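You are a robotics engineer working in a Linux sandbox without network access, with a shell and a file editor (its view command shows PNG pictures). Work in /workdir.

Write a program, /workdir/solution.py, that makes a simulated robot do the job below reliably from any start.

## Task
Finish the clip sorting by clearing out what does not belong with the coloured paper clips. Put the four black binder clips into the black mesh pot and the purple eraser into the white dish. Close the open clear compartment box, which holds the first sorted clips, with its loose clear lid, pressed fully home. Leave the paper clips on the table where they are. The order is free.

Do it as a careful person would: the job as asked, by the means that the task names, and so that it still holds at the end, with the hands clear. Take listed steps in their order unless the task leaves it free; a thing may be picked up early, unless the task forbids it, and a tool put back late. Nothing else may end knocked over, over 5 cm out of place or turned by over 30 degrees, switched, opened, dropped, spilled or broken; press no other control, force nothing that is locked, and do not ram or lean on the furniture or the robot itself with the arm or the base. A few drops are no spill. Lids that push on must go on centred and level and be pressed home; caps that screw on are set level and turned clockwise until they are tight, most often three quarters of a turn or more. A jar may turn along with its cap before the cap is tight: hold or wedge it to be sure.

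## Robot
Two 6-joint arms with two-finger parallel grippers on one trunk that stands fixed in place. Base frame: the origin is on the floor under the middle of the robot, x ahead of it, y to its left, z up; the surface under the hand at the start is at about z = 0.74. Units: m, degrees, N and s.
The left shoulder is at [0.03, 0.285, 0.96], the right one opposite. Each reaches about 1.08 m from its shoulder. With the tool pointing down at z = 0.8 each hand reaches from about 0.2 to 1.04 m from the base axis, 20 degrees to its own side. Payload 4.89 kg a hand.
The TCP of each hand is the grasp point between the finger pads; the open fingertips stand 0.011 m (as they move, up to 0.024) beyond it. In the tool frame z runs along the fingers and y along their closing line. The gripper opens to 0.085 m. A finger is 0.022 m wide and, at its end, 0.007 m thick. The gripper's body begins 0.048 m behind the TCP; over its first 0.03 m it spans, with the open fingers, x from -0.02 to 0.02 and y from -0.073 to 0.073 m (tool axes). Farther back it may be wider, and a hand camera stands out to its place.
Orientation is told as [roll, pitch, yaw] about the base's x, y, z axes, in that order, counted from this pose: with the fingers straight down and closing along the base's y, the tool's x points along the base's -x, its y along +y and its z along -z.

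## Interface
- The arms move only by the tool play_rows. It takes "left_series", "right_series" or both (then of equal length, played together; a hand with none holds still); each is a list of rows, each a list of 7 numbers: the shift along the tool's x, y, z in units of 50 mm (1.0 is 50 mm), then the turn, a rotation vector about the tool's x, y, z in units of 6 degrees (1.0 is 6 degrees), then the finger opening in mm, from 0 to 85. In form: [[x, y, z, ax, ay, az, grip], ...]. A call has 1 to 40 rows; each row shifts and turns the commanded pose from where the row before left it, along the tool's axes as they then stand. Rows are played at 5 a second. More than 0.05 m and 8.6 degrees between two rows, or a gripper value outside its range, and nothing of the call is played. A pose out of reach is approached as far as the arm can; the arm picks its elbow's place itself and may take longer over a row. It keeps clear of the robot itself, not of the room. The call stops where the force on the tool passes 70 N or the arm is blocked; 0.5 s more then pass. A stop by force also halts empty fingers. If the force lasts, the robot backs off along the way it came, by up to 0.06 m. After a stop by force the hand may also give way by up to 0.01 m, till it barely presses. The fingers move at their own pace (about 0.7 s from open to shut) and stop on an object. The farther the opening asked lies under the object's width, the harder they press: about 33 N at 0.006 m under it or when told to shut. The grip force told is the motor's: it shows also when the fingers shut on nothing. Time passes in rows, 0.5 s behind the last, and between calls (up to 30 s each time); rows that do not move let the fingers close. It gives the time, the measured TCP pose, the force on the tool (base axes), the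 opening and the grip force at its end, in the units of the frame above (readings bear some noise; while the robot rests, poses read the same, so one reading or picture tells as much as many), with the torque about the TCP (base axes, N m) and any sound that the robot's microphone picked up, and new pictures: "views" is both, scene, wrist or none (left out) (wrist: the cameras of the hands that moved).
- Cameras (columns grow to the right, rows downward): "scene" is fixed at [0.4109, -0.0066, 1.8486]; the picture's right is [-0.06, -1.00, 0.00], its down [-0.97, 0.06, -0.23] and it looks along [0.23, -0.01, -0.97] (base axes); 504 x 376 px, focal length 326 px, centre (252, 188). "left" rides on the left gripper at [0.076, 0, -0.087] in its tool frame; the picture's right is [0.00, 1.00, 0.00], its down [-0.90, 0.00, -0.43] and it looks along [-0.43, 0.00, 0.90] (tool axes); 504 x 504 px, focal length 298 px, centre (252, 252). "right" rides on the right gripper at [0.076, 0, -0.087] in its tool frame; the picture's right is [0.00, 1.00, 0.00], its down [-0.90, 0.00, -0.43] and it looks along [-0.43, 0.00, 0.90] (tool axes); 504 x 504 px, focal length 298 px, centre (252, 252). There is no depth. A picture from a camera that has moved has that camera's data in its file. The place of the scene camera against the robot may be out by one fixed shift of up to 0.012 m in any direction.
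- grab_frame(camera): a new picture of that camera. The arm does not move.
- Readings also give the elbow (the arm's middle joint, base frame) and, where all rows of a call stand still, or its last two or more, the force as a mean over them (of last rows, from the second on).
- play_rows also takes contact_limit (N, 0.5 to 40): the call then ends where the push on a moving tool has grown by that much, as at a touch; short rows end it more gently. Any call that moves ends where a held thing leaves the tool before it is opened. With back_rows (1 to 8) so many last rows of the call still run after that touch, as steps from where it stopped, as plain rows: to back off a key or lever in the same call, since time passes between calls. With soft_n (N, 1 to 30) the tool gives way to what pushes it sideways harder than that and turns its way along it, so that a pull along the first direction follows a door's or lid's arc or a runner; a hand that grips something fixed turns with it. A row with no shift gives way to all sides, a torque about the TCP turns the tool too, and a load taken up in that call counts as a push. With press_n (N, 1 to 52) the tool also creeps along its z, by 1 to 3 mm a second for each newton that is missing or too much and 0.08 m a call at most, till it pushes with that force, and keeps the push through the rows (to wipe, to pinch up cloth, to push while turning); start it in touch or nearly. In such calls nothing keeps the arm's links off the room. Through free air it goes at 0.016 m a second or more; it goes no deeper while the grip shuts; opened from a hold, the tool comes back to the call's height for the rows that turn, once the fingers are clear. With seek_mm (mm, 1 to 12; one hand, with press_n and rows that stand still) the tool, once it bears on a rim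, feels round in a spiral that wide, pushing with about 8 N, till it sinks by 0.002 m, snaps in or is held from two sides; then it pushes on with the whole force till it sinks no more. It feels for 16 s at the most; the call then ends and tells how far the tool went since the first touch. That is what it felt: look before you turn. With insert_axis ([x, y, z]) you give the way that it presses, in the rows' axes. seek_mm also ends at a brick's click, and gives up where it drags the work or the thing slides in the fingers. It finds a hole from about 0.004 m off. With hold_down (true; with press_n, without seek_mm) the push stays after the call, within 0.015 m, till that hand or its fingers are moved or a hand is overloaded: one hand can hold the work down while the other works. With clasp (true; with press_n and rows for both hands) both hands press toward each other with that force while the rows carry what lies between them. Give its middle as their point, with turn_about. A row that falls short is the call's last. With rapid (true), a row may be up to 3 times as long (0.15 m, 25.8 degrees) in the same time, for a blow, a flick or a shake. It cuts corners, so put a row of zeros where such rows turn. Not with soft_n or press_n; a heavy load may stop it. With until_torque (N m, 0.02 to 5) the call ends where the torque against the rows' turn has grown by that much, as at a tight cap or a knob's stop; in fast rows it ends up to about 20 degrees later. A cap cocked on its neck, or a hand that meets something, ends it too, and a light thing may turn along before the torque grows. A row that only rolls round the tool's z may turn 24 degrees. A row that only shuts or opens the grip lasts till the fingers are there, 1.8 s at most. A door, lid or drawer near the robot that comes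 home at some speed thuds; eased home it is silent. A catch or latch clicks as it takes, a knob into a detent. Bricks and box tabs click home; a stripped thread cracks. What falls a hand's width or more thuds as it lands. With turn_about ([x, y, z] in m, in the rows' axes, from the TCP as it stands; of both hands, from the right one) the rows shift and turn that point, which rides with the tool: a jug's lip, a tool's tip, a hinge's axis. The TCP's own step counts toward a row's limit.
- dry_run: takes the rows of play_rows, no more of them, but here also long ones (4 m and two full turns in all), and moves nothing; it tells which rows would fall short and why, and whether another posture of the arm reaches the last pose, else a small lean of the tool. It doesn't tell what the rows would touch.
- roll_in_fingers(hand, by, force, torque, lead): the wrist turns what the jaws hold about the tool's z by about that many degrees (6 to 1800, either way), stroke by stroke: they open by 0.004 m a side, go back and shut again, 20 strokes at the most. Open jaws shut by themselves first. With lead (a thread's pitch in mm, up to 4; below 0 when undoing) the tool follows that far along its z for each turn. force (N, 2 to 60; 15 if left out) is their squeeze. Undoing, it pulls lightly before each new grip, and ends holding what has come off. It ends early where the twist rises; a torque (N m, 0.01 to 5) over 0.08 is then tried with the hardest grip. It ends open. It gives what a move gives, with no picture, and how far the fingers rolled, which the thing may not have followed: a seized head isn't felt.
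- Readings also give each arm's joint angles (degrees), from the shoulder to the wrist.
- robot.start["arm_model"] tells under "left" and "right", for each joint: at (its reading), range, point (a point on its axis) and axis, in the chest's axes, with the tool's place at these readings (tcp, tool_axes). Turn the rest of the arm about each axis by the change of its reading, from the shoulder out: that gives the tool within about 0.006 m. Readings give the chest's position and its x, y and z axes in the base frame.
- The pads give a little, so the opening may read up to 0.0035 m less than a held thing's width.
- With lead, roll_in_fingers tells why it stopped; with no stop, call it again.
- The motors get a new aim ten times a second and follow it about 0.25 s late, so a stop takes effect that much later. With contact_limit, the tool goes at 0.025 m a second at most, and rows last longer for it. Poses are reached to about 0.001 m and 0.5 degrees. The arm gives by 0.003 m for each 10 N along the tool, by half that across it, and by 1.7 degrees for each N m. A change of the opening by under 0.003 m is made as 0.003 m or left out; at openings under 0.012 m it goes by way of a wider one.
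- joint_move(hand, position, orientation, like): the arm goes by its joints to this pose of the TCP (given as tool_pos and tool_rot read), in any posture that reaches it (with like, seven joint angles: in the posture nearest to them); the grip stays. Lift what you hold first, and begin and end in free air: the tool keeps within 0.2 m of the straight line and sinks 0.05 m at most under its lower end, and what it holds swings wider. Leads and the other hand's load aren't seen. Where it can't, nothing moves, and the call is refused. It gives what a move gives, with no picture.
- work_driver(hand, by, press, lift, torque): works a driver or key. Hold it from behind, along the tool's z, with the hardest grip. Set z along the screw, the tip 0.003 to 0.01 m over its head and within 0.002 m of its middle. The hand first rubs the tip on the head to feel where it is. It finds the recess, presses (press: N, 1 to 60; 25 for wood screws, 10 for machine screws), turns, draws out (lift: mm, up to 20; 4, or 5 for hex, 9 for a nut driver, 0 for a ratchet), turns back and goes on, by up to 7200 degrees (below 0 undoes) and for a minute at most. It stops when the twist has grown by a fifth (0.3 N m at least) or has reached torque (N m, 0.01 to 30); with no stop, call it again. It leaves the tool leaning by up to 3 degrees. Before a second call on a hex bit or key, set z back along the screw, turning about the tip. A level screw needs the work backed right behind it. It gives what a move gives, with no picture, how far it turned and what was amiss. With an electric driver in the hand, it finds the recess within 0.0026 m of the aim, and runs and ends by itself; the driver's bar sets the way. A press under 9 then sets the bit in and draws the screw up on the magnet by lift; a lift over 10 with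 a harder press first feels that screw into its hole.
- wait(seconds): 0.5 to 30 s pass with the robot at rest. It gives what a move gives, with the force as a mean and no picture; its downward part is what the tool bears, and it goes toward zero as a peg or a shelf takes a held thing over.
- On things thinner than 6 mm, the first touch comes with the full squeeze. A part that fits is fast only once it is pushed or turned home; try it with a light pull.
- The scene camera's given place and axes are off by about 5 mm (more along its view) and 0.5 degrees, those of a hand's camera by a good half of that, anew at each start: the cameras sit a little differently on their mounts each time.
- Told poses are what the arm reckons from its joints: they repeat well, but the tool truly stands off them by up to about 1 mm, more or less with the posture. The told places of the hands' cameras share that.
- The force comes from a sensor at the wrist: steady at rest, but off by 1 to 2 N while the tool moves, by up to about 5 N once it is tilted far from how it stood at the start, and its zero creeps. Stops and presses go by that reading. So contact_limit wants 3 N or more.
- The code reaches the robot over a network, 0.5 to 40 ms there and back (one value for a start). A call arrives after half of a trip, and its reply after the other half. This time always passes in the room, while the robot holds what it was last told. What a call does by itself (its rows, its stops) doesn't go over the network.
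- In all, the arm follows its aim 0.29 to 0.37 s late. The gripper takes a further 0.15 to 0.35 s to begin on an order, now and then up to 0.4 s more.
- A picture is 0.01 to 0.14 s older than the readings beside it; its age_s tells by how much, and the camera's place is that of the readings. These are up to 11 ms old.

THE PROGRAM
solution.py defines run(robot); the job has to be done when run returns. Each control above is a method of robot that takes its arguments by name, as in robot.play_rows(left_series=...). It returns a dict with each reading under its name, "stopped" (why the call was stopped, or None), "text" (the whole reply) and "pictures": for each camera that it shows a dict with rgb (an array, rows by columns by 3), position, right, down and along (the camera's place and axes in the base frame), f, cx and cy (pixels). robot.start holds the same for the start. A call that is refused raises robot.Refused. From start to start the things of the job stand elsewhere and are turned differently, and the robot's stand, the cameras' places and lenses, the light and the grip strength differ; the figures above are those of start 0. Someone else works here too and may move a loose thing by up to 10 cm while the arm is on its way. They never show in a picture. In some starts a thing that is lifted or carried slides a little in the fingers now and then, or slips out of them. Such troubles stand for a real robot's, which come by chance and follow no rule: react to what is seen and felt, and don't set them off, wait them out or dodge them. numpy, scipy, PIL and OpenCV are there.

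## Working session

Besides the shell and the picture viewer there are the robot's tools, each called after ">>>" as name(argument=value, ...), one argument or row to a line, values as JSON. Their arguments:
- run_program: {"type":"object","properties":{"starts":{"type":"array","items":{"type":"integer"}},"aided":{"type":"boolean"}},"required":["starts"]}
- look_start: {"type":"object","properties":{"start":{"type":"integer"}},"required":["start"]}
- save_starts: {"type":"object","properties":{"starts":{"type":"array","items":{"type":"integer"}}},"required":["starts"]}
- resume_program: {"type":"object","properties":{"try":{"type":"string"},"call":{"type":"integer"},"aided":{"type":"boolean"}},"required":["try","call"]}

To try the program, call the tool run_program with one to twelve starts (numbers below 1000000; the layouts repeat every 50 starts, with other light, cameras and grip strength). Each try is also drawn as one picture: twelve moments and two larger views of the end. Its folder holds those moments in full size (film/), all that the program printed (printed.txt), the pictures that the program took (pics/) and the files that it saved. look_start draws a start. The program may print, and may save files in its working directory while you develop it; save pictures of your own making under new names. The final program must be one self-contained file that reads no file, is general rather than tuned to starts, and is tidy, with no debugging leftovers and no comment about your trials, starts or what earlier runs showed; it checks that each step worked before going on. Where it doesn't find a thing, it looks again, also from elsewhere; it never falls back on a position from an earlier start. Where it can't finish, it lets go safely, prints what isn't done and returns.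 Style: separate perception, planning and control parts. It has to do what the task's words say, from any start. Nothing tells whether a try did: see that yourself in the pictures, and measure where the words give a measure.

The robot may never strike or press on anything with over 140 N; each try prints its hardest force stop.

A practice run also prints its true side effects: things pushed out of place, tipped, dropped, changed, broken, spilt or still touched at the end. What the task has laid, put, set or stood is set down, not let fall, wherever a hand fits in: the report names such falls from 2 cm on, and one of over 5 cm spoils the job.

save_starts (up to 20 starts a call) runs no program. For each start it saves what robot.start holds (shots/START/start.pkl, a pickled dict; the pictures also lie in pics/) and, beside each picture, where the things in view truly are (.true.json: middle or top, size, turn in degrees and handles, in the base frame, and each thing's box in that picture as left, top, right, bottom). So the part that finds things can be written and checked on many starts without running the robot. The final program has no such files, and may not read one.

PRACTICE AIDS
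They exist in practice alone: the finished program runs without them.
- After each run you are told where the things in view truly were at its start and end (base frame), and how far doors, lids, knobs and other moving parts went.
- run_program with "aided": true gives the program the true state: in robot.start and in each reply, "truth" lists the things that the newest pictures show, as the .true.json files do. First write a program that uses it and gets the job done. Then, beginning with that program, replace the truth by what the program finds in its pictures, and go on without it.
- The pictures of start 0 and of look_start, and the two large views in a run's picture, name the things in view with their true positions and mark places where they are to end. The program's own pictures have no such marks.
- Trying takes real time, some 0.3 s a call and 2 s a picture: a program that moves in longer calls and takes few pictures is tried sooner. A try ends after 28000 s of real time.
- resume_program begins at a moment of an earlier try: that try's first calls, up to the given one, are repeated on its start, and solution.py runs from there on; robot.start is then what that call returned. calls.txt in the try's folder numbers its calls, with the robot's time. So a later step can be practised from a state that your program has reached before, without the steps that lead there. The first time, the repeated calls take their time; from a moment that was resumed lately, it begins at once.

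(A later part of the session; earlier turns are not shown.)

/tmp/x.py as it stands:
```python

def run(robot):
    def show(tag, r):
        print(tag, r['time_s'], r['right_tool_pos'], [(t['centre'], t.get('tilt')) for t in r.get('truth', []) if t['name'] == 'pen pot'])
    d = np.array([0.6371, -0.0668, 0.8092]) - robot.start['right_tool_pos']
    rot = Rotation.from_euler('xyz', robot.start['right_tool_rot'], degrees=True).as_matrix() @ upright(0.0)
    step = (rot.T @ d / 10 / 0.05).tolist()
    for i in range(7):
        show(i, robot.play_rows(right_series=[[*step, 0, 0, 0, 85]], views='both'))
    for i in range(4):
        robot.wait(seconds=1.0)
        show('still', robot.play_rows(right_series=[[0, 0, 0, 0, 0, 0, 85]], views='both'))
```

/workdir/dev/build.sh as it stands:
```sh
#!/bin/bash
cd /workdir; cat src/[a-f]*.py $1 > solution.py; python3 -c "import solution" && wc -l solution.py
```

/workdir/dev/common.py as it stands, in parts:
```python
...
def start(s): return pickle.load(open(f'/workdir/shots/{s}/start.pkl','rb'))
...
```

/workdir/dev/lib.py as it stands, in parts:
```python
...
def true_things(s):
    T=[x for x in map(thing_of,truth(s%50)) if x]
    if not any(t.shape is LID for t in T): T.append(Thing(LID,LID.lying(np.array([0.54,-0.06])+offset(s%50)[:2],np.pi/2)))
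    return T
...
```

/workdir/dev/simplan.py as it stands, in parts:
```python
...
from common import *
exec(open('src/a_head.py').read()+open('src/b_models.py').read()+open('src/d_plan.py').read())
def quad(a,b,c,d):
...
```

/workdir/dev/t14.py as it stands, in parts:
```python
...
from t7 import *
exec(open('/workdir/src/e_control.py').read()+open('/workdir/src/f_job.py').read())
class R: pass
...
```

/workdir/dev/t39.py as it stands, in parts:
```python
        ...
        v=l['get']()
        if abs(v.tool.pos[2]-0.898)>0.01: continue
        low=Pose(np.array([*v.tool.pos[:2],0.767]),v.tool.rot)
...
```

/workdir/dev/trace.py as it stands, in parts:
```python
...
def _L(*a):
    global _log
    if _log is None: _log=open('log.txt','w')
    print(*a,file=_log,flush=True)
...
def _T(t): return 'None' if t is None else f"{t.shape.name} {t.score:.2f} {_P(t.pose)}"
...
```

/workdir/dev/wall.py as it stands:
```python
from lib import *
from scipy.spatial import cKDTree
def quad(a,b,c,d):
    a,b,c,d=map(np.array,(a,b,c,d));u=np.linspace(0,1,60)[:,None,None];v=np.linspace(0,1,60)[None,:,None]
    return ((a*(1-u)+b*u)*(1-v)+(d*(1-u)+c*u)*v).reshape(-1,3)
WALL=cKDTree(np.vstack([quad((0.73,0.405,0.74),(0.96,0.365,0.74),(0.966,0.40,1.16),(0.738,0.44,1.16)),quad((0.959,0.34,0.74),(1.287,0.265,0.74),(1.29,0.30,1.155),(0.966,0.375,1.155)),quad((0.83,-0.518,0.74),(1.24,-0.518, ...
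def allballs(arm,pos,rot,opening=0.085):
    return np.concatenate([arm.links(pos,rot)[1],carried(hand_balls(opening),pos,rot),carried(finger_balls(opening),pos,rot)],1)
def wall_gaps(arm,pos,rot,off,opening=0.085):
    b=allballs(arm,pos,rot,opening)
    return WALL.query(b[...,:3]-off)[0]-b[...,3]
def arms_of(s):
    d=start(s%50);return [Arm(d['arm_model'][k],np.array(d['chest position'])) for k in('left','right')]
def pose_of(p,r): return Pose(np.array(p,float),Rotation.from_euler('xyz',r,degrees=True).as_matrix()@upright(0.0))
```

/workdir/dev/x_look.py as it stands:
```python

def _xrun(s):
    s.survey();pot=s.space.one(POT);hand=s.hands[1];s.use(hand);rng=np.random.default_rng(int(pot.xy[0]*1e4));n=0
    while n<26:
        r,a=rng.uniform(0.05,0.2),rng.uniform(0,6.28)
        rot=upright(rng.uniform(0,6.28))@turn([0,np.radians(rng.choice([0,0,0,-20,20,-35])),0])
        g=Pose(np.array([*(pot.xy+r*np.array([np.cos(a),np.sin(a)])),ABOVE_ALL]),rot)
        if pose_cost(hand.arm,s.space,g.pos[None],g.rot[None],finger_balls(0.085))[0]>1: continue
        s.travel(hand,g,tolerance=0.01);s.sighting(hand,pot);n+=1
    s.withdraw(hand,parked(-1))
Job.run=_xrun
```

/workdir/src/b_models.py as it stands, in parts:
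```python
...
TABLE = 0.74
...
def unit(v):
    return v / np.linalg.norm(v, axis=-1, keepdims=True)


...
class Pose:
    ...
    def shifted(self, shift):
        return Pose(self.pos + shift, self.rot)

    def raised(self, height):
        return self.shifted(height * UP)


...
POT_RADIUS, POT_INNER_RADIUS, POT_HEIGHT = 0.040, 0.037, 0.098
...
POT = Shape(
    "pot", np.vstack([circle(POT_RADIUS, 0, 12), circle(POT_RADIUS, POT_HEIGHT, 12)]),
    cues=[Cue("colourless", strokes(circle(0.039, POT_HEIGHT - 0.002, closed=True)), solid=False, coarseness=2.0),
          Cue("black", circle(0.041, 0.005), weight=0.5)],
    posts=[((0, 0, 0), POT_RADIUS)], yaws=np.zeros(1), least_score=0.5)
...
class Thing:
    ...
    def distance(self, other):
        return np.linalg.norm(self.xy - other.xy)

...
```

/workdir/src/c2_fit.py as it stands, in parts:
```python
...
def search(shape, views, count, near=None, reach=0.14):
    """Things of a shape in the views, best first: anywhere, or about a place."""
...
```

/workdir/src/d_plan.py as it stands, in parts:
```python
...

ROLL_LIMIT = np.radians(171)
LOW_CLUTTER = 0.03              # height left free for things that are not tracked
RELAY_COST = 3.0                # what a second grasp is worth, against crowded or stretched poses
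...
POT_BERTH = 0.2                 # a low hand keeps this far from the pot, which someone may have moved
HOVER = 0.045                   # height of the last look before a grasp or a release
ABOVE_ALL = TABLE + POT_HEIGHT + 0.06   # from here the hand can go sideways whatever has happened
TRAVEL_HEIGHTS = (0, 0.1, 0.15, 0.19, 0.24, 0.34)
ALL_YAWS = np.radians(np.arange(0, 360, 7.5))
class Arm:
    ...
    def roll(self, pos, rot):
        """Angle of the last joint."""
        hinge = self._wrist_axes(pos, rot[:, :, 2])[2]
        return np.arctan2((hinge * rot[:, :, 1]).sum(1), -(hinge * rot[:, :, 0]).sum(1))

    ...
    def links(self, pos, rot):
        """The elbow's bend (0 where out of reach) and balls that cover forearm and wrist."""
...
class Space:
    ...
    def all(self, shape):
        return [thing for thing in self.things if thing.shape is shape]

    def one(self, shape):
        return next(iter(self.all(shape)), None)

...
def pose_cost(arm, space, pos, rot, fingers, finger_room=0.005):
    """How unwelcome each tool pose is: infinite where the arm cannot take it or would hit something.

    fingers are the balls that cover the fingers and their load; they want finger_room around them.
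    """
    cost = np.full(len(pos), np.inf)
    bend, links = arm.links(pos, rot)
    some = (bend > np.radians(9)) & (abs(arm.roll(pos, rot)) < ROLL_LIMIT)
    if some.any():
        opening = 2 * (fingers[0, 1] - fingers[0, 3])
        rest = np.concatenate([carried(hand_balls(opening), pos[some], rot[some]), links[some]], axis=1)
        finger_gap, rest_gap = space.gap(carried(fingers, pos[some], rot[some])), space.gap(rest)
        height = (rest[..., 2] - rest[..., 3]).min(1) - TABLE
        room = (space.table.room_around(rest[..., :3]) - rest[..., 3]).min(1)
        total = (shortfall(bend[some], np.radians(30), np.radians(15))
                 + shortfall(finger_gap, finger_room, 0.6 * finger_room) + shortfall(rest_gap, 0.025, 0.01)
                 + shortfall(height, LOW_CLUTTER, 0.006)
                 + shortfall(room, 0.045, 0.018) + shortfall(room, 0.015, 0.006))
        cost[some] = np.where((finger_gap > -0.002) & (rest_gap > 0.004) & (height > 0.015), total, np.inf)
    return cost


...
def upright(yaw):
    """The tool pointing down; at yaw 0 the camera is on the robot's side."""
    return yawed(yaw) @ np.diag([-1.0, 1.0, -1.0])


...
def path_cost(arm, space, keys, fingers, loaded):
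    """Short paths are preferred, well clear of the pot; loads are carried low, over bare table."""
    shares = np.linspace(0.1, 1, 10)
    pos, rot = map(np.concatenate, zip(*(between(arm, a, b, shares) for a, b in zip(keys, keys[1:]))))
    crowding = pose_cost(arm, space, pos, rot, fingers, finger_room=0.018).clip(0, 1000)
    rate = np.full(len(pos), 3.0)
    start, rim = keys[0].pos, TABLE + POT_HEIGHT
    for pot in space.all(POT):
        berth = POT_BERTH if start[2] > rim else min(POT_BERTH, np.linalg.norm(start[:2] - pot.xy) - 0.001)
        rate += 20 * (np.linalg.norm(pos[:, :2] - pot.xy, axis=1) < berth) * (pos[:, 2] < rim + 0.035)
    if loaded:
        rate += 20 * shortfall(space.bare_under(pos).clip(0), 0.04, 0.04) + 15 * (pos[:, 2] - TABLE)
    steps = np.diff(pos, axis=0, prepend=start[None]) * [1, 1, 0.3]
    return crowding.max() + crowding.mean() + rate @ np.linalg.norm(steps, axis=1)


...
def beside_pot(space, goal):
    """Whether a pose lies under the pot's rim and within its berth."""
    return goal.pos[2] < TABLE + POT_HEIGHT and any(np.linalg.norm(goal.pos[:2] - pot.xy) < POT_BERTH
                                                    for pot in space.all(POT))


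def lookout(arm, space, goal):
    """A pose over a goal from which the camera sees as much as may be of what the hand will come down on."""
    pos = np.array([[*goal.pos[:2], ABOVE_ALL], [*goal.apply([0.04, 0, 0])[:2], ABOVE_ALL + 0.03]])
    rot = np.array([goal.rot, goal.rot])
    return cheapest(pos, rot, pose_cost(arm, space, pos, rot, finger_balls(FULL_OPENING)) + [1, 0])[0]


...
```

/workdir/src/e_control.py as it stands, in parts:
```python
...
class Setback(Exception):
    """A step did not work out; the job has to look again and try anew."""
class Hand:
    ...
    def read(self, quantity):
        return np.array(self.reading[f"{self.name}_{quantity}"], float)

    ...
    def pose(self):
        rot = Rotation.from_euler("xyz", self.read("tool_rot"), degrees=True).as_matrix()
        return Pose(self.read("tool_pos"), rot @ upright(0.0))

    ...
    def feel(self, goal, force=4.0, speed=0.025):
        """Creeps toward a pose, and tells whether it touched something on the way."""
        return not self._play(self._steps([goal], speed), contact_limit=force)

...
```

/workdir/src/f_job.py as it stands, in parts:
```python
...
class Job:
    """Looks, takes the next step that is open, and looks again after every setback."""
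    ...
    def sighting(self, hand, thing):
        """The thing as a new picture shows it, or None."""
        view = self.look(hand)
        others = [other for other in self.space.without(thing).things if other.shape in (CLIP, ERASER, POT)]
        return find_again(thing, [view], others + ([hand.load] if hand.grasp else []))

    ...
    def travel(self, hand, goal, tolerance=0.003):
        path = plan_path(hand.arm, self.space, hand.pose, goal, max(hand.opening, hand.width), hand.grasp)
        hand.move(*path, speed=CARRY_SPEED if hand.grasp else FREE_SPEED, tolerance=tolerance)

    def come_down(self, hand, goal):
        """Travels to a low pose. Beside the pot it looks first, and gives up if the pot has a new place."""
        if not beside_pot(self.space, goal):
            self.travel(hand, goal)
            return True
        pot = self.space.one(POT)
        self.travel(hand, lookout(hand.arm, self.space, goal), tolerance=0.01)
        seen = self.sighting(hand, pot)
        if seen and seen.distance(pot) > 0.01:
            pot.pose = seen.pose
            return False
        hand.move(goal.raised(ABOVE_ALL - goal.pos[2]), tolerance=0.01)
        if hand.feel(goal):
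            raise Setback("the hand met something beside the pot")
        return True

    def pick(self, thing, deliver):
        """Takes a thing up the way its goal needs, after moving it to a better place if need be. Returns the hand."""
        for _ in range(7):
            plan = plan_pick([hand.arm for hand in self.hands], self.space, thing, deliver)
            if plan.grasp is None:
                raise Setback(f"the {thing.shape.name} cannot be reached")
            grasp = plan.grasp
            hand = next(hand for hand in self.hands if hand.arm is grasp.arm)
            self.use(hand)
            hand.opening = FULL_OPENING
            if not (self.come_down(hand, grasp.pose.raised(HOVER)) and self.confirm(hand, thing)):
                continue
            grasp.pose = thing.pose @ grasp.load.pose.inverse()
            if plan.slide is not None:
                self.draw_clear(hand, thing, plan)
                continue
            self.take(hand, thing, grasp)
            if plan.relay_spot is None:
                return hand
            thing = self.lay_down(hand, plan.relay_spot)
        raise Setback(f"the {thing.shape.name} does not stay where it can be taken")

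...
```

```bash
cd /workdir && python3 - <<'EOF'
p='src/d_plan.py';s=open(p).read()
old='''ABOVE_ALL = TABLE + POT_HEIGHT + 0.06   # from here the hand can go sideways whatever has happened
'''
new='''RIM = TABLE + POT_HEIGHT
OVER_RIM = RIM + 0.035          # the lowest the hand passes over the pot
ABOVE_ALL = RIM + 0.06          # from here it can go sideways whatever has happened
'''
assert old in s;s=s.replace(old,new)
old='''    start, rim = keys[0].pos, TABLE + POT_HEIGHT
    for pot in space.all(POT):
        berth = POT_BERTH if start[2] > rim else min(POT_BERTH, np.linalg.norm(start[:2] - pot.xy) - 0.001)
        rate += 20 * (np.linalg.norm(pos[:, :2] - pot.xy, axis=1) < berth) * (pos[:, 2] < rim + 0.035)
'''
new='''    start = keys[0].pos
    for pot in space.all(POT):
        berth = POT_BERTH if start[2] > RIM else min(POT_BERTH, np.linalg.norm(start[:2] - pot.xy) - 0.001)
        rate += 20 * (np.linalg.norm(pos[:, :2] - pot.xy, axis=1) < berth) * (pos[:, 2] < OVER_RIM)
'''
assert old in s;s=s.replace(old,new)
old='''    return goal.pos[2] < TABLE + POT_HEIGHT and any(np.linalg.norm(goal.pos[:2] - pot.xy) < POT_BERTH
                                                    for pot in space.all(POT))
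'''
new='''    return goal.pos[2] < RIM and any(np.linalg.norm(goal.pos[:2] - pot.xy) < POT_BERTH for pot in space.all(POT))
'''
assert old in s;s=s.replace(old,new)
open(p,'w').write(s)
p='src/f_job.py';s=open(p).read()
old=s[s.index('    def come_down('):s.index('    def pick(')]
new='''    def come_down(self, hand, goal):
        """Travels to a low pose. Beside the pot it keeps an eye on that, and gives up if it has a new place."""
        if not beside_pot(self.space, goal):
            self.travel(hand, goal)
            return True
        pot = self.space.one(POT)
        self.travel(hand, lookout(hand.arm, self.space, goal), tolerance=0.01)
        for stage in (goal.raised(OVER_RIM - goal.pos[2]), goal):
            seen = self.sighting(hand, pot)
            if seen and seen.distance(pot) > 0.01:
                pot.pose = seen.pose
                return False
            if hand.feel(stage):
                raise Setback("the hand met something beside the pot")
        return True

'''
s=s.replace(old,new);open(p,'w').write(s)
EOF
sed -i 's/ABOVE_ALL\]/OVER_RIM]/; s/rng.uniform(0.05,0.2)/rng.uniform(0.06,0.2)/; s/\[0\]>1: continue/[0]>3: continue/; s/n<26/n<30/' dev/x_look.py
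cat dev/trace.py dev/x_look.py > /tmp/x.py; dev/build.sh /tmp/x.py; awk 'length>120' src/*.py
```

```text
1799 solution.py
```

>>> run_program(
  starts=[201,202,207,213,215,222,229],
  aided=true,
)

```text
start 201: the program ran to its end; ended at 330 s after 109 calls; force stops 0; side effects: none; picture: runs/033_start201/film.png
truly, at the start (base frame, m): compartment box middle [0.49, 0.103, 0.75], turned -90.0 degrees; binder clip middle [0.89, -0.09, 0.748], turned -90.0 degrees; pen pot middle [0.64, -0.151, 0.789], turned -93.0 degrees; binder clip middle [0.742, -0.05, 0.748], turned -157.0 degrees; binder clip middle [0.791, 0.225, 0.748], turned -111.0 degrees; binder clip middle [0.662, -0.005, 0.748], turned 123.0 degrees; eraser middle [0.722, 0.258, 0.746], turned 79.0 degrees; weighing dish middle [0.902, -0.257, 0.752], turned 8.0 degrees; power key middle [0.718, -0.245, 0.757], slid to -0.0 (shut 0.0, open 0.002); tare key middle [0.718, -0.325, 0.757], slid to -0.0 (shut 0.0, open 0.002); counting scale middle [0.76, -0.285, 0.751], turned -90.0 degrees; box lid middle [0.54, -0.06, 0.743], turned -90.0 degrees; paper clip middle [0.477, 0.131, 0.743], turned -90.0 degrees; paper clip middle [0.503, 0.069, 0.743], turned -90.0 degrees; pick-up magnet middle [0.75, -0.51, 0.77], turned -90.0 degrees
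truly, at the end (base frame, m): compartment box middle [0.49, 0.103, 0.75], turned -90.0 degrees; binder clip middle [0.89, -0.09, 0.748], turned -90.0 degrees; pen pot middle [0.64, -0.151, 0.789], turned -93.0 degrees; binder clip middle [0.742, -0.05, 0.748], turned -157.0 degrees; binder clip middle [0.791, 0.225, 0.748], turned -111.0 degrees; binder clip middle [0.662, -0.005, 0.748], turned 123.0 degrees; eraser middle [0.722, 0.258, 0.746], turned 79.0 degrees; weighing dish middle [0.902, -0.257, 0.752], turned 8.0 degrees
truly, parts that move: power key slides from 0 (shut) to 2 (open) mm: -0 at the start, -0 to -0 on the way, -0 at the end; tare key slides from 0 (shut) to 2 (open) mm: -0 at the start, -0 to -0 on the way, -0 at the end; blue-edged board turns from 4 (shut) to -50 (open) degrees: 0 at the start, 0 to 0 on the way, 0 at the end

start 202: the program ran to its end; ended at 318 s after 107 calls; force stops 0; side effects: none; picture: runs/033_start202/film.png
truly, at the start (base frame, m): compartment box middle [0.54, 0.153, 0.75], turned -90.0 degrees; binder clip middle [0.954, -0.061, 0.748], turned -88.0 degrees; pen pot middle [0.608, -0.289, 0.789], turned -137.0 degrees; binder clip middle [0.864, 0.002, 0.748], turned -118.0 degrees; binder clip middle [0.897, 0.265, 0.748], turned 143.0 degrees; binder clip middle [0.643, 0.077, 0.748], turned -134.0 degrees; eraser middle [0.992, 0.286, 0.746], turned 32.0 degrees; weighing dish middle [1.099, -0.218, 0.752], turned -102.0 degrees; paper clip middle [0.527, 0.181, 0.743], turned -90.0 degrees; paper clip middle [0.553, 0.181, 0.743], turned -90.0 degrees; paper clip middle [0.527, 0.119, 0.743], turned -90.0 degrees; paper clip middle [0.553, 0.119, 0.743], turned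 -90.0 degrees; box lid middle [0.59, -0.01, 0.743], turned -90.0 degrees; power key middle [0.768, -0.195, 0.757], slid to -0.0 (shut 0.0, open 0.002); tare key middle [0.768, -0.275, 0.757], slid to -0.0 (shut 0.0, open 0.002); counting scale middle [0.81, -0.235, 0.751], turned -90.0 degrees
truly, at the end (base frame, m): compartment box middle [0.54, 0.153, 0.75], turned -90.0 degrees; binder clip middle [0.954, -0.061, 0.748], turned -88.0 degrees; pen pot middle [0.608, -0.289, 0.789], turned -137.0 degrees; binder clip middle [0.864, 0.002, 0.748], turned -118.0 degrees; binder clip middle [0.897, 0.265, 0.748], turned 143.0 degrees; binder clip middle [0.643, 0.077, 0.748], turned -134.0 degrees; eraser middle [0.992, 0.286, 0.746], turned 32.0 degrees; weighing dish middle [1.099, -0.218, 0.752], turned -102.0 degrees
truly, parts that move: power key slides from 0 (shut) to 2 (open) mm: -0 at the start, -0 to -0 on the way, -0 at the end; tare key slides from 0 (shut) to 2 (open) mm: -0 at the start, -0 to -0 on the way, -0 at the end

start 207: the program crashed; ended at 199 s after 72 calls; force stops 0; side effects: none; picture: runs/033_start207/film.png
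truly, at the start (base frame, m): compartment box middle [0.44, 0.103, 0.75], turned -90.0 degrees; binder clip middle [0.826, -0.116, 0.748], turned 76.0 degrees; pen pot middle [0.532, -0.344, 0.789], turned -12.0 degrees; binder clip middle [0.75, -0.01, 0.748], turned -60.0 degrees; binder clip middle [0.778, 0.22, 0.748], turned 6.0 degrees; binder clip middle [0.668, 0.019, 0.748], turned 86.0 degrees; eraser middle [0.928, 0.18, 0.746], turned 155.0 degrees; weighing dish middle [0.954, -0.203, 0.752], turned -134.0 degrees; power key middle [0.668, -0.245, 0.757], slid to -0.0 (shut 0.0, open 0.002); box lid middle [0.49, -0.06, 0.743], turned -90.0 degrees; tare key middle [0.668, -0.325, 0.757], slid to -0.0 (shut 0.0, open 0.002); counting scale middle [0.71, -0.285, 0.751], turned -90.0 degrees; paper clip middle [0.453, 0.131, 0.743], turned -90.0 degrees; outer white lead middle [0.818, 0.405, 0.743]; inner white lead middle [0.808, 0.427, 0.743]; paper clip middle [0.427, 0.131, 0.743], turned -90.0 degrees
truly, at the end (base frame, m): compartment box middle [0.44, 0.103, 0.75], turned -90.0 degrees; binder clip middle [0.826, -0.116, 0.748], turned 76.0 degrees; pen pot middle [0.532, -0.344, 0.789], turned -12.0 degrees; binder clip middle [0.75, -0.01, 0.748], turned -60.0 degrees; binder clip middle [0.778, 0.22, 0.748], turned 6.0 degrees; binder clip middle [0.668, 0.019, 0.748], turned 86.0 degrees; eraser middle [0.928, 0.18, 0.746], turned 155.0 degrees; weighing dish middle [0.954, -0.203, 0.752], turned -134.0 degrees; tare key middle [0.668, -0.325, 0.757], slid to -0.0 (shut 0.0, open 0.002); box lid middle [0.49, -0.06, 0.743], turned -90.0 degrees; power key middle [0.668, -0.245, 0.757], slid to -0.0 (shut 0.0, open 0.002); counting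 scale middle [0.71, -0.285, 0.751], turned -90.0 degrees; pick-up magnet middle [0.7, -0.51, 0.77], turned -90.0 degrees; paper clip middle [0.427, 0.069, 0.743], turned -90.0 degrees; paper clip middle [0.453, 0.069, 0.743], turned -90.0 degrees
truly, parts that move: power key slides from 0 (shut) to 2 (open) mm: -0 at the start, -0 to -0 on the way, -0 at the end; tare key slides from 0 (shut) to 2 (open) mm: -0 at the start, -0 to -0 on the way, -0 at the end; blue-edged board turns from 4 (shut) to -50 (open) degrees: 0 at the start, 0 to 0 on the way, 0 at the end
Traceback (most recent call last):
  File "solution.py", line 1788, in run
    def run(robot): _run(_Spy(robot))
                    ~~~~^^^^^^^^^^^^^
  File "solution.py", line 1736, in run
    Job(robot).run()
    ~~~~~~~~~~~~~~^^
  File "solution.py", line 1797, in _xrun
    s.travel(hand,g,tolerance=0.01);s.sighting(hand,pot);n+=1
    ~~~~~~~~^^^^^^^^^^^^^^^^^^^^^^^
  File "solution.py", line 1477, in travel
    hand.move(*path, speed=CARRY_SPEED if hand.grasp else FREE_SPEED, tolerance=tolerance)
    ~~~~~~~~~^^^^^^^^^^^^^^^^^^^^^^^^^^^^^^^^^^^^^^^^^^^^^^^^^^^^^^^^^^^^^^^^^^^^^^^^^^^^^
  File "solution.py", line 1318, in move
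    raise Setback(f"the {self.name} arm fell short of its pose")
<run_path>.Setback: the right arm fell short of its pose

start 213: the program ran to its end; ended at 304 s after 106 calls; force stops 0; side effects: none; picture: runs/033_start213/film.png
truly, at the start (base frame, m): compartment box middle [0.49, 0.103, 0.75], turned -90.0 degrees; binder clip middle [0.873, -0.104, 0.748], turned -165.0 degrees; pen pot middle [0.738, -0.145, 0.789], turned -27.0 degrees; binder clip middle [0.774, 0.002, 0.748], turned 109.0 degrees; binder clip middle [0.839, 0.198, 0.748], turned -132.0 degrees; binder clip middle [0.606, 0.045, 0.748], turned -32.0 degrees; eraser middle [0.834, 0.098, 0.746], turned 6.0 degrees; weighing dish middle [1.023, -0.069, 0.752], turned 2.0 degrees; power key middle [0.718, -0.245, 0.757], slid to -0.0 (shut 0.0, open 0.002); tare key middle [0.718, -0.325, 0.757], slid to -0.0 (shut 0.0, open 0.002); counting scale middle [0.76, -0.285, 0.751], turned -90.0 degrees; paper clip middle [0.503, 0.13, 0.743], turned -90.0 degrees; paper clip middle [0.477, 0.131, 0.743], turned -90.0 degrees; paper clip middle [0.503, 0.069, 0.743], turned -90.0 degrees; paper clip middle [0.477, 0.069, 0.743], turned -90.0 degrees; box lid middle [0.54, -0.06, 0.743], turned -90.0 degrees
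truly, at the end (base frame, m): compartment box middle [0.49, 0.103, 0.75], turned -90.0 degrees; binder clip middle [0.873, -0.104, 0.748], turned -165.0 degrees; pen pot middle [0.738, -0.145, 0.789], turned -27.0 degrees; binder clip middle [0.774, 0.002, 0.748], turned 109.0 degrees; binder clip middle [0.839, 0.198, 0.748], turned -132.0 degrees; binder clip middle [0.606, 0.045, 0.748], turned -32.0 degrees; eraser middle [0.834, 0.098, 0.746], turned 6.0 degrees; weighing dish middle [1.023, -0.069, 0.752], turned 2.0 degrees
truly, parts that move: power key slides from 0 (shut) to 2 (open) mm: -0 at the start, -0 to -0 on the way, -0 at the end; tare key slides from 0 (shut) to 2 (open) mm: -0 at the start, -0 to -0 on the way, -0 at the end

start 215: the program ran to its end; ended at 274 s after 105 calls; force stops 0; side effects: none; picture: runs/033_start215/film.png
truly, at the start (base frame, m): compartment box middle [0.49, 0.103, 0.75], turned -90.0 degrees; binder clip middle [0.891, -0.08, 0.748], turned -29.0 degrees; pen pot middle [0.613, -0.215, 0.789], turned 53.0 degrees; binder clip middle [0.769, -0.059, 0.748], turned -148.0 degrees; binder clip middle [0.808, 0.24, 0.748], turned 124.0 degrees; binder clip middle [0.717, 0.022, 0.748], turned -59.0 degrees; eraser middle [0.789, -0.125, 0.746], turned -16.0 degrees; weighing dish middle [0.927, -0.302, 0.752], turned -148.0 degrees; tare key middle [0.718, -0.325, 0.757], slid to -0.0 (shut 0.0, open 0.002); power key middle [0.718, -0.245, 0.757], slid to -0.0 (shut 0.0, open 0.002); counting scale middle [0.76, -0.285, 0.751], turned -90.0 degrees; pick-up magnet middle [0.75, -0.51, 0.77], turned -90.0 degrees; paper clip middle [0.503, 0.13, 0.743], turned -90.0 degrees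; paper clip middle [0.477, 0.131, 0.743], turned -90.0 degrees; paper clip middle [0.503, 0.069, 0.743], turned -90.0 degrees; paper clip middle [0.477, 0.069, 0.743], turned -90.0 degrees
truly, at the end (base frame, m): compartment box middle [0.49, 0.103, 0.75], turned -90.0 degrees; binder clip middle [0.891, -0.08, 0.748], turned -29.0 degrees; pen pot middle [0.613, -0.215, 0.789], turned 53.0 degrees; binder clip middle [0.769, -0.059, 0.748], turned -148.0 degrees; binder clip middle [0.808, 0.24, 0.748], turned 124.0 degrees; binder clip middle [0.717, 0.022, 0.748], turned -59.0 degrees; eraser middle [0.789, -0.125, 0.746], turned -16.0 degrees; weighing dish middle [0.927, -0.302, 0.752], turned -148.0 degrees
truly, parts that move: tare key slides from 0 (shut) to 2 (open) mm: -0 at the start, -0 to -0 on the way, -0 at the end; power key slides from 0 (shut) to 2 (open) mm: -0 at the start, -0 to -0 on the way, -0 at the end; blue-edged board turns from 4 (shut) to -50 (open) degrees: 0 at the start, 0 to 0 on the way, 0 at the end

start 222: the program ran to its end; ended at 312 s after 109 calls; force stops 0; side effects: none; picture: runs/033_start222/film.png
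truly, at the start (base frame, m): compartment box middle [0.49, 0.053, 0.75], turned -90.0 degrees; binder clip middle [0.89, -0.14, 0.748], turned -90.0 degrees; pen pot middle [0.767, -0.181, 0.789], turned 1.0 degrees; binder clip middle [0.754, -0.09, 0.748], turned 68.0 degrees; binder clip middle [0.867, 0.134, 0.748], turned -39.0 degrees; binder clip middle [0.618, -0.039, 0.748], turned 94.0 degrees; eraser middle [0.829, 0.053, 0.746], turned 73.0 degrees; weighing dish middle [1.022, -0.239, 0.752], turned -68.0 degrees; power key middle [0.718, -0.295, 0.757], slid to -0.0 (shut 0.0, open 0.002); tare key middle [0.718, -0.375, 0.757], slid to -0.0 (shut 0.0, open 0.002); counting scale middle [0.76, -0.335, 0.751], turned -90.0 degrees; paper clip middle [0.503, 0.08, 0.743], turned -90.0 degrees; paper clip middle [0.477, 0.081, 0.743], turned -90.0 degrees; paper clip middle [0.503, 0.019, 0.743], turned -90.0 degrees; paper clip middle [0.477, 0.019, 0.743], turned -90.0 degrees; box lid middle [0.54, -0.11, 0.743], turned -90.0 degrees
truly, at the end (base frame, m): compartment box middle [0.49, 0.053, 0.75], turned -90.0 degrees; binder clip middle [0.89, -0.14, 0.748], turned -90.0 degrees; pen pot middle [0.767, -0.181, 0.789], turned 1.0 degrees; binder clip middle [0.754, -0.09, 0.748], turned 68.0 degrees; binder clip middle [0.867, 0.134, 0.748], turned -39.0 degrees; binder clip middle [0.618, -0.039, 0.748], turned 94.0 degrees; eraser middle [0.829, 0.053, 0.746], turned 73.0 degrees; weighing dish middle [1.022, -0.239, 0.752], turned -68.0 degrees
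truly, parts that move: power key slides from 0 (shut) to 2 (open) mm: -0 at the start, -0 to -0 on the way, -0 at the end; tare key slides from 0 (shut) to 2 (open) mm: -0 at the start, -0 to -0 on the way, -0 at the end; blue-edged board turns from 4 (shut) to -50 (open) degrees: 0 at the start, 0 to 0 on the way, 0 at the end

start 229: the program ran to its end; ended at 310 s after 104 calls; force stops 0; side effects: none; picture: runs/033_start229/film.png
truly, at the start (base frame, m): compartment box middle [0.49, 0.103, 0.75], turned -90.0 degrees; binder clip middle [0.882, -0.149, 0.748], turned 156.0 degrees; pen pot middle [0.667, -0.108, 0.789], turned 24.0 degrees; binder clip middle [0.796, -0.059, 0.748], turned -119.0 degrees; binder clip middle [0.869, 0.118, 0.748], turned -178.0 degrees; binder clip middle [0.716, 0.057, 0.748], turned 26.0 degrees; eraser middle [0.835, 0.222, 0.746], turned -23.0 degrees; weighing dish middle [0.99, -0.228, 0.752], turned -175.0 degrees; power key middle [0.718, -0.245, 0.757], slid to -0.0 (shut 0.0, open 0.002); tare key middle [0.718, -0.325, 0.757], slid to -0.0 (shut 0.0, open 0.002); counting scale middle [0.76, -0.285, 0.751], turned -90.0 degrees; paper clip middle [0.477, 0.131, 0.743], turned -90.0 degrees; box lid middle [0.54, -0.06, 0.743], turned -90.0 degrees; paper clip middle [0.503, 0.069, 0.743], turned -90.0 degrees; paper clip middle [0.477, 0.069, 0.743], turned -90.0 degrees; pick-up magnet middle [0.75, -0.51, 0.77], turned -90.0 degrees
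truly, at the end (base frame, m): compartment box middle [0.49, 0.103, 0.75], turned -90.0 degrees; binder clip middle [0.882, -0.149, 0.748], turned 156.0 degrees; pen pot middle [0.667, -0.108, 0.789], turned 24.0 degrees; binder clip middle [0.796, -0.059, 0.748], turned -119.0 degrees; binder clip middle [0.869, 0.118, 0.748], turned -178.0 degrees; binder clip middle [0.716, 0.057, 0.748], turned 26.0 degrees; eraser middle [0.835, 0.222, 0.746], turned -23.0 degrees; weighing dish middle [0.99, -0.228, 0.752], turned -175.0 degrees
truly, parts that move: power key slides from 0 (shut) to 2 (open) mm: -0 at the start, -0 to -0 on the way, -0 at the end; tare key slides from 0 (shut) to 2 (open) mm: -0 at the start, -0 to -0 on the way, -0 at the end; blue-edged board turns from 4 (shut) to -50 (open) degrees: 0 at the start, 0 to 0 on the way, 0 at the end
```

```bash
cd /workdir && sed -i 's/030_/033_/; s/0.898)>0.01/0.873)>0.01/' dev/t39.py && cd dev && python3 t39.py | awk '$4<45 || /\| +[0-9][0-9]+ 0/ || NF==2'
```

```text
215 #40 gap  -62 at  123    7 | nan 0.00 | nan 0.00 | nan 0.00
222 #76 gap  -55 at  113  -13 | nan 0.00 | nan 0.00 | nan 0.00
201 #73 gap  -24 at  134  -39 | nan 0.00 | nan 0.00 | nan 0.00
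215 #81 gap  -20 at   92   46 | nan 0.00 | nan 0.00 | nan 0.00
202 #79 gap  -17 at  -82   13 |   2 0.61 |   3 0.61 |   3 0.61
229 #88 gap  -16 at  -88    9 |   3 0.60 |   3 0.60 |   3 0.60
229 #68 gap  -15 at  -27   97 |   5 0.59 |   5 0.59 |   5 0.59
201 #55 gap  -14 at  -73   61 |   0 0.48 | nan 0.00 | nan 0.00
213 #101 gap  -11 at   73   94 | nan 0.00 | nan 0.00 | nan 0.00
213 #51 gap  -10 at  -76   55 |   1 0.58 |   1 0.58 |   1 0.58
222 #62 gap   -9 at   78  -56 |   1 0.56 |   1 0.56 |   1 0.56
201 #79 gap   -8 at  -17 -101 |   1 0.60 |   1 0.60 |   1 0.60
202 #96 gap   -7 at  -85   46 |   2 0.42 | nan 0.00 | nan 0.00
213 #105 gap   -5 at   96   63 | nan 0.00 | nan 0.00 | nan 0.00
202 #92 gap   -4 at  -77  -80 | nan 0.00 | nan 0.00 | nan 0.00
202 #100 gap   -0 at  166  -41 | nan 0.00 | nan 0.00 | nan 0.00
213 #61 gap    1 at   86  -68 |   2 0.50 | nan 0.00 | nan 0.00
207 #55 gap    1 at  -13  108 |   1 0.58 |   1 0.58 |   1 0.58
207 #53 gap    1 at  112  -22 |   1 0.66 |   1 0.66 |   1 0.66
201 #106 gap    2 at  146   65 | nan 0.00 | nan 0.00 | nan 0.00
215 #83 gap    6 at  134   -8 |   1 0.43 | nan 0.00 | nan 0.00
201 #40 gap    6 at  134   12 | nan 0.00 | nan 0.00 | nan 0.00
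202 #40 gap    6 at  -72  103 | nan 0.00 | nan 0.00 | nan 0.00
202 #81 gap    6 at  120   76 | nan 0.00 | nan 0.00 | nan 0.00
222 #101 gap    7 at  126  -36 |   1 0.54 |   1 0.54 |   1 0.54
213 #96 gap    8 at   71  107 | nan 0.00 | nan 0.00 | nan 0.00
222 #93 gap    9 at   51  122 | nan 0.00 | nan 0.00 | nan 0.00
229 #82 gap   14 at  -52 -102 |   1 0.64 |   1 0.64 |   1 0.64
201 #45 gap   15 at  174  -54 | nan 0.00 | nan 0.00 | nan 0.00
229 #73 gap   15 at  -65  -85 |   0 0.65 |   0 0.65 |   0 0.65
201 #71 gap   16 at  -87 -100 | nan 0.00 | nan 0.00 | nan 0.00
201 #93 gap   18 at  112  -68 |   3 0.53 |   3 0.53 |   3 0.53
213 #103 gap   18 at   53  130 | nan 0.00 | nan 0.00 | nan 0.00
215 #60 gap   18 at   96 -108 | nan 0.00 | nan 0.00 | nan 0.00
202 #57 gap   18 at   78  112 | nan 0.00 | nan 0.00 | nan 0.00
222 #95 gap   19 at  -23 -130 |   2 0.49 | nan 0.00 | nan 0.00
201 #82 gap   21 at  115  -72 |   3 0.49 | nan 0.00 | nan 0.00
222 #43 gap   22 at   31  128 |   1 0.69 |   1 0.69 |   1 0.69
229 #80 gap   23 at  -27 -130 |   2 0.61 |   2 0.61 |   2 0.61
229 #103 gap   23 at  -73   85 |   4 0.62 |   4 0.62 |   4 0.62
222 #73 gap   25 at  138   92 | nan 0.00 | nan 0.00 | nan 0.00
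201 #42 gap   28 at  167  -80 | nan 0.00 | nan 0.00 | nan 0.00
213 #71 gap   29 at -109  -86 | nan 0.00 | nan 0.00 | nan 0.00
207 #44 gap   30 at -115   73 | nan 0.00 | nan 0.00 | nan 0.00
207 #63 gap   30 at   45  142 | nan 0.00 | nan 0.00 | nan 0.00
202 #87 gap   34 at   83  137 | nan 0.00 | nan 0.00 | nan 0.00
201 #104 gap   38 at  162  -52 | nan 0.00 | nan 0.00 | nan 0.00
229 #60 gap   39 at  124   89 |   1 0.44 | nan 0.00 | nan 0.00
213 #88 gap   39 at   28 -147 |   2 0.43 | nan 0.00 | nan 0.00
222 #108 gap   41 at  102 -132 | nan 0.00 | nan 0.00 | nan 0.00
222 #105 gap   42 at   89 -134 | nan 0.00 | nan 0.00 | nan 0.00
201 #75 gap   44 at   35 -156 | nan 0.00 | nan 0.00 | nan 0.00
194 82
```

```bash
cd /workdir && tail -8 runs/033_start207/log.txt | cut -c1-260; python3 - <<'EOF'
import sys;sys.path.insert(0,'dev')
from looks import *
L=open('/workdir/runs/033_start207/log.txt').read().strip().split('\n')
arm=arms_of(207)[1]
for l in L[-12:]:
    m=re.search(r"t\S+ (\w) rows\d+  (\[.*?\]) (\[.*?\]) w",l)
    if m:
        g=pose_of(ast.literal_eval(m[2]),ast.literal_eval(m[3]));b,k=arm.links(g.pos[None],g.rot[None]);print(g.pos,g.rot[:,2].round(2),np.degrees(b),np.degrees(arm.roll(g.pos[None],g.rot[None])),k[0,3:,:3].round(2).tolist())
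d=start(7)['arm_model']['right'];print(d['range'],arm.base,arm.offset)
EOF
```

```text
  #68 t193.5 r rows31  [0.4526, -0.2463, 0.8719] [-0.3, 0.1, -14.9] w0.0851 F[-0.2, -0.7, 0.4] M[0.11, -0.04, -0.01]  
  #69 pic right
search pot [([0.53, -0.34], 0.57)] 0.0s
find_again pot 0.57 [0.5318, -0.3417, 0.74] [0.0, 0.0, 0.0] moved [-1.7  2.1  0. ] 0.1s
plan_path [[0.42, -0.27, 0.89], [0.39, -0.31, 0.89], [0.36, -0.34, 0.87]] 0.3s
  #70 t196.9 r rows12  [0.3668, -0.3307, 0.8776] [-1.4, -35.0, -33.6] w0.0851 F[-0.6, 0.0, 0.4] M[0.03, -0.05, 0.01]  
  #71 t197.7 r rows2  [0.3669, -0.3306, 0.8776] [-1.5, -34.9, -33.5] w0.0851 F[-0.5, 0.7, 0.3] M[-0.05, -0.04, -0.04]  
  #72 t198.5 r rows2  [0.3669, -0.3306, 0.8776] [-1.4, -34.9, -33.5] w0.0851 F[-0.5, 0.5, 0.5] M[-0.02, -0.04, -0.02]  
[ 0.4526 -0.2463  0.8719] [-0. -0. -1.] [130.19317196] [20.71249675] [[0.37, -0.4, 1.11], [0.35, -0.26, 1.11], [0.45, -0.25, 1.11]]
[ 0.3668 -0.3307  0.8776] [ 0.46 -0.34 -0.82] [159.34366067] [38.4875367] [[0.19, -0.41, 1.03], [0.17, -0.26, 1.03], [0.25, -0.25, 1.08]]
[ 0.3669 -0.3306  0.8776] [ 0.46 -0.34 -0.82] [159.26517745] [38.4436804] [[0.19, -0.41, 1.03], [0.17, -0.26, 1.03], [0.25, -0.25, 1.08]]
[ 0.3669 -0.3306  0.8776] [ 0.46 -0.34 -0.82] [159.32713182] [38.3385084] [[0.19, -0.41, 1.03], [0.17, -0.26, 1.03], [0.25, -0.25, 1.08]]
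[[-170.0, 170.0], [-95.0, 112.0], [0.0, 0.0], [2.0, 164.0], [-66.0, 273.0], [-170.0, 170.0], [-175.0, 175.0]] [ 0.0601 -0.4199  0.9599] 0.13399482999999998
```

```bash
cd /workdir && python3 - <<'EOF'
import sys;sys.path.insert(0,'dev')
from looks import *
arm=arms_of(207)[1]
for x,y,z in [(0.33,-0.4,0.85),(0.28,-0.4,0.85),(0.25,-0.4,0.85),(0.3,-0.25,0.85),(0.3,-0.25,0.77),(0.34,-0.42,1.2),(0.3,0,0.77)]:
    print(x,y,z,np.degrees(arm.links(np.array([[x,y,z]]),upright(0.)[None])[0]).round())
P=np.array([[t.xy for t in true_things(s) if t.shape is POT][0] for s in range(30)]);print(P.min(0),P.max(0),np.sort(np.linalg.norm(P-[0.06,-0.42],axis=1))[:4])
mx=[]
for run in sorted(glob.glob('/workdir/runs/0[123]*')):
    try: txt=open(run+'/log.txt').read()
    except: continue
    s=int(run.split('start')[1]);arms=dict(zip('lr',arms_of(s)))
    b=[0]
    for m in re.finditer(r"t\S+ (\w) rows\d+  (\[.*?\]) (\[.*?\]) w",txt):
        g=pose_of(ast.literal_eval(m[2]),ast.literal_eval(m[3]));b.append(np.degrees(arms[m[1]].links(g.pos[None],g.rot[None])[0][0]))
    mx.append((round(max(b)),run[-12:]))
print(sorted(mx)[-12:])
EOF
```

```text
0.33 -0.4 0.85 [154.]
0.28 -0.4 0.85 [159.]
0.25 -0.4 0.85 [161.]
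0.3 -0.25 0.85 [151.]
0.3 -0.25 0.77 [156.]
0.34 -0.42 1.2 [104.]
0.3 0 0.77 [127.]
[ 0.434 -0.397] [ 0.767 -0.028] [0.40258788 0.43860347 0.4588649  0.47807949]
[(135, '025_start117'), (135, '029_start156'), (135, '031_start164'), (136, '025_start118'), (136, '031_start167'), (137, '/018_start68'), (137, '031_start168'), (149, '030_start164'), (151, '033_start215'), (158, '030_start167'), (159, '030_start166'), (159, '033_start207')]
```

```bash
cd /workdir && python3 - <<'EOF'
p='src/d_plan.py';s=open(p).read()
s=s.replace('''ROLL_LIMIT = np.radians(171)
''','''ROLL_LIMIT, LEAST_BEND, MOST_BEND = np.radians([171, 9, 155])
''')
old='''    some = (bend > np.radians(9)) & (abs(arm.roll(pos, rot)) < ROLL_LIMIT)'''
assert old in s
s=s.replace(old,'''    some = (bend > LEAST_BEND) & (bend < MOST_BEND) & (abs(arm.roll(pos, rot)) < ROLL_LIMIT)''')
open(p,'w').write(s)
EOF
cat > dev/x_pot.py <<'EOF'

_cp=Job.clip_into_pot;_done=[]
def _cp2(s,clip):
    pot=s.space.one(POT)
    if len(_done)<2:
        _done.append(1);pot.pose=pot.pose.shifted(np.array([*(0.07*unit(pot.xy-clip.xy)),0]));_L('FALSIFIED',_T(pot))
    _cp(s,clip)
Job.clip_into_pot=_cp2
EOF
cat dev/trace.py dev/x_pot.py > /tmp/x.py; dev/build.sh /tmp/x.py
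```

```text
1796 solution.py
```

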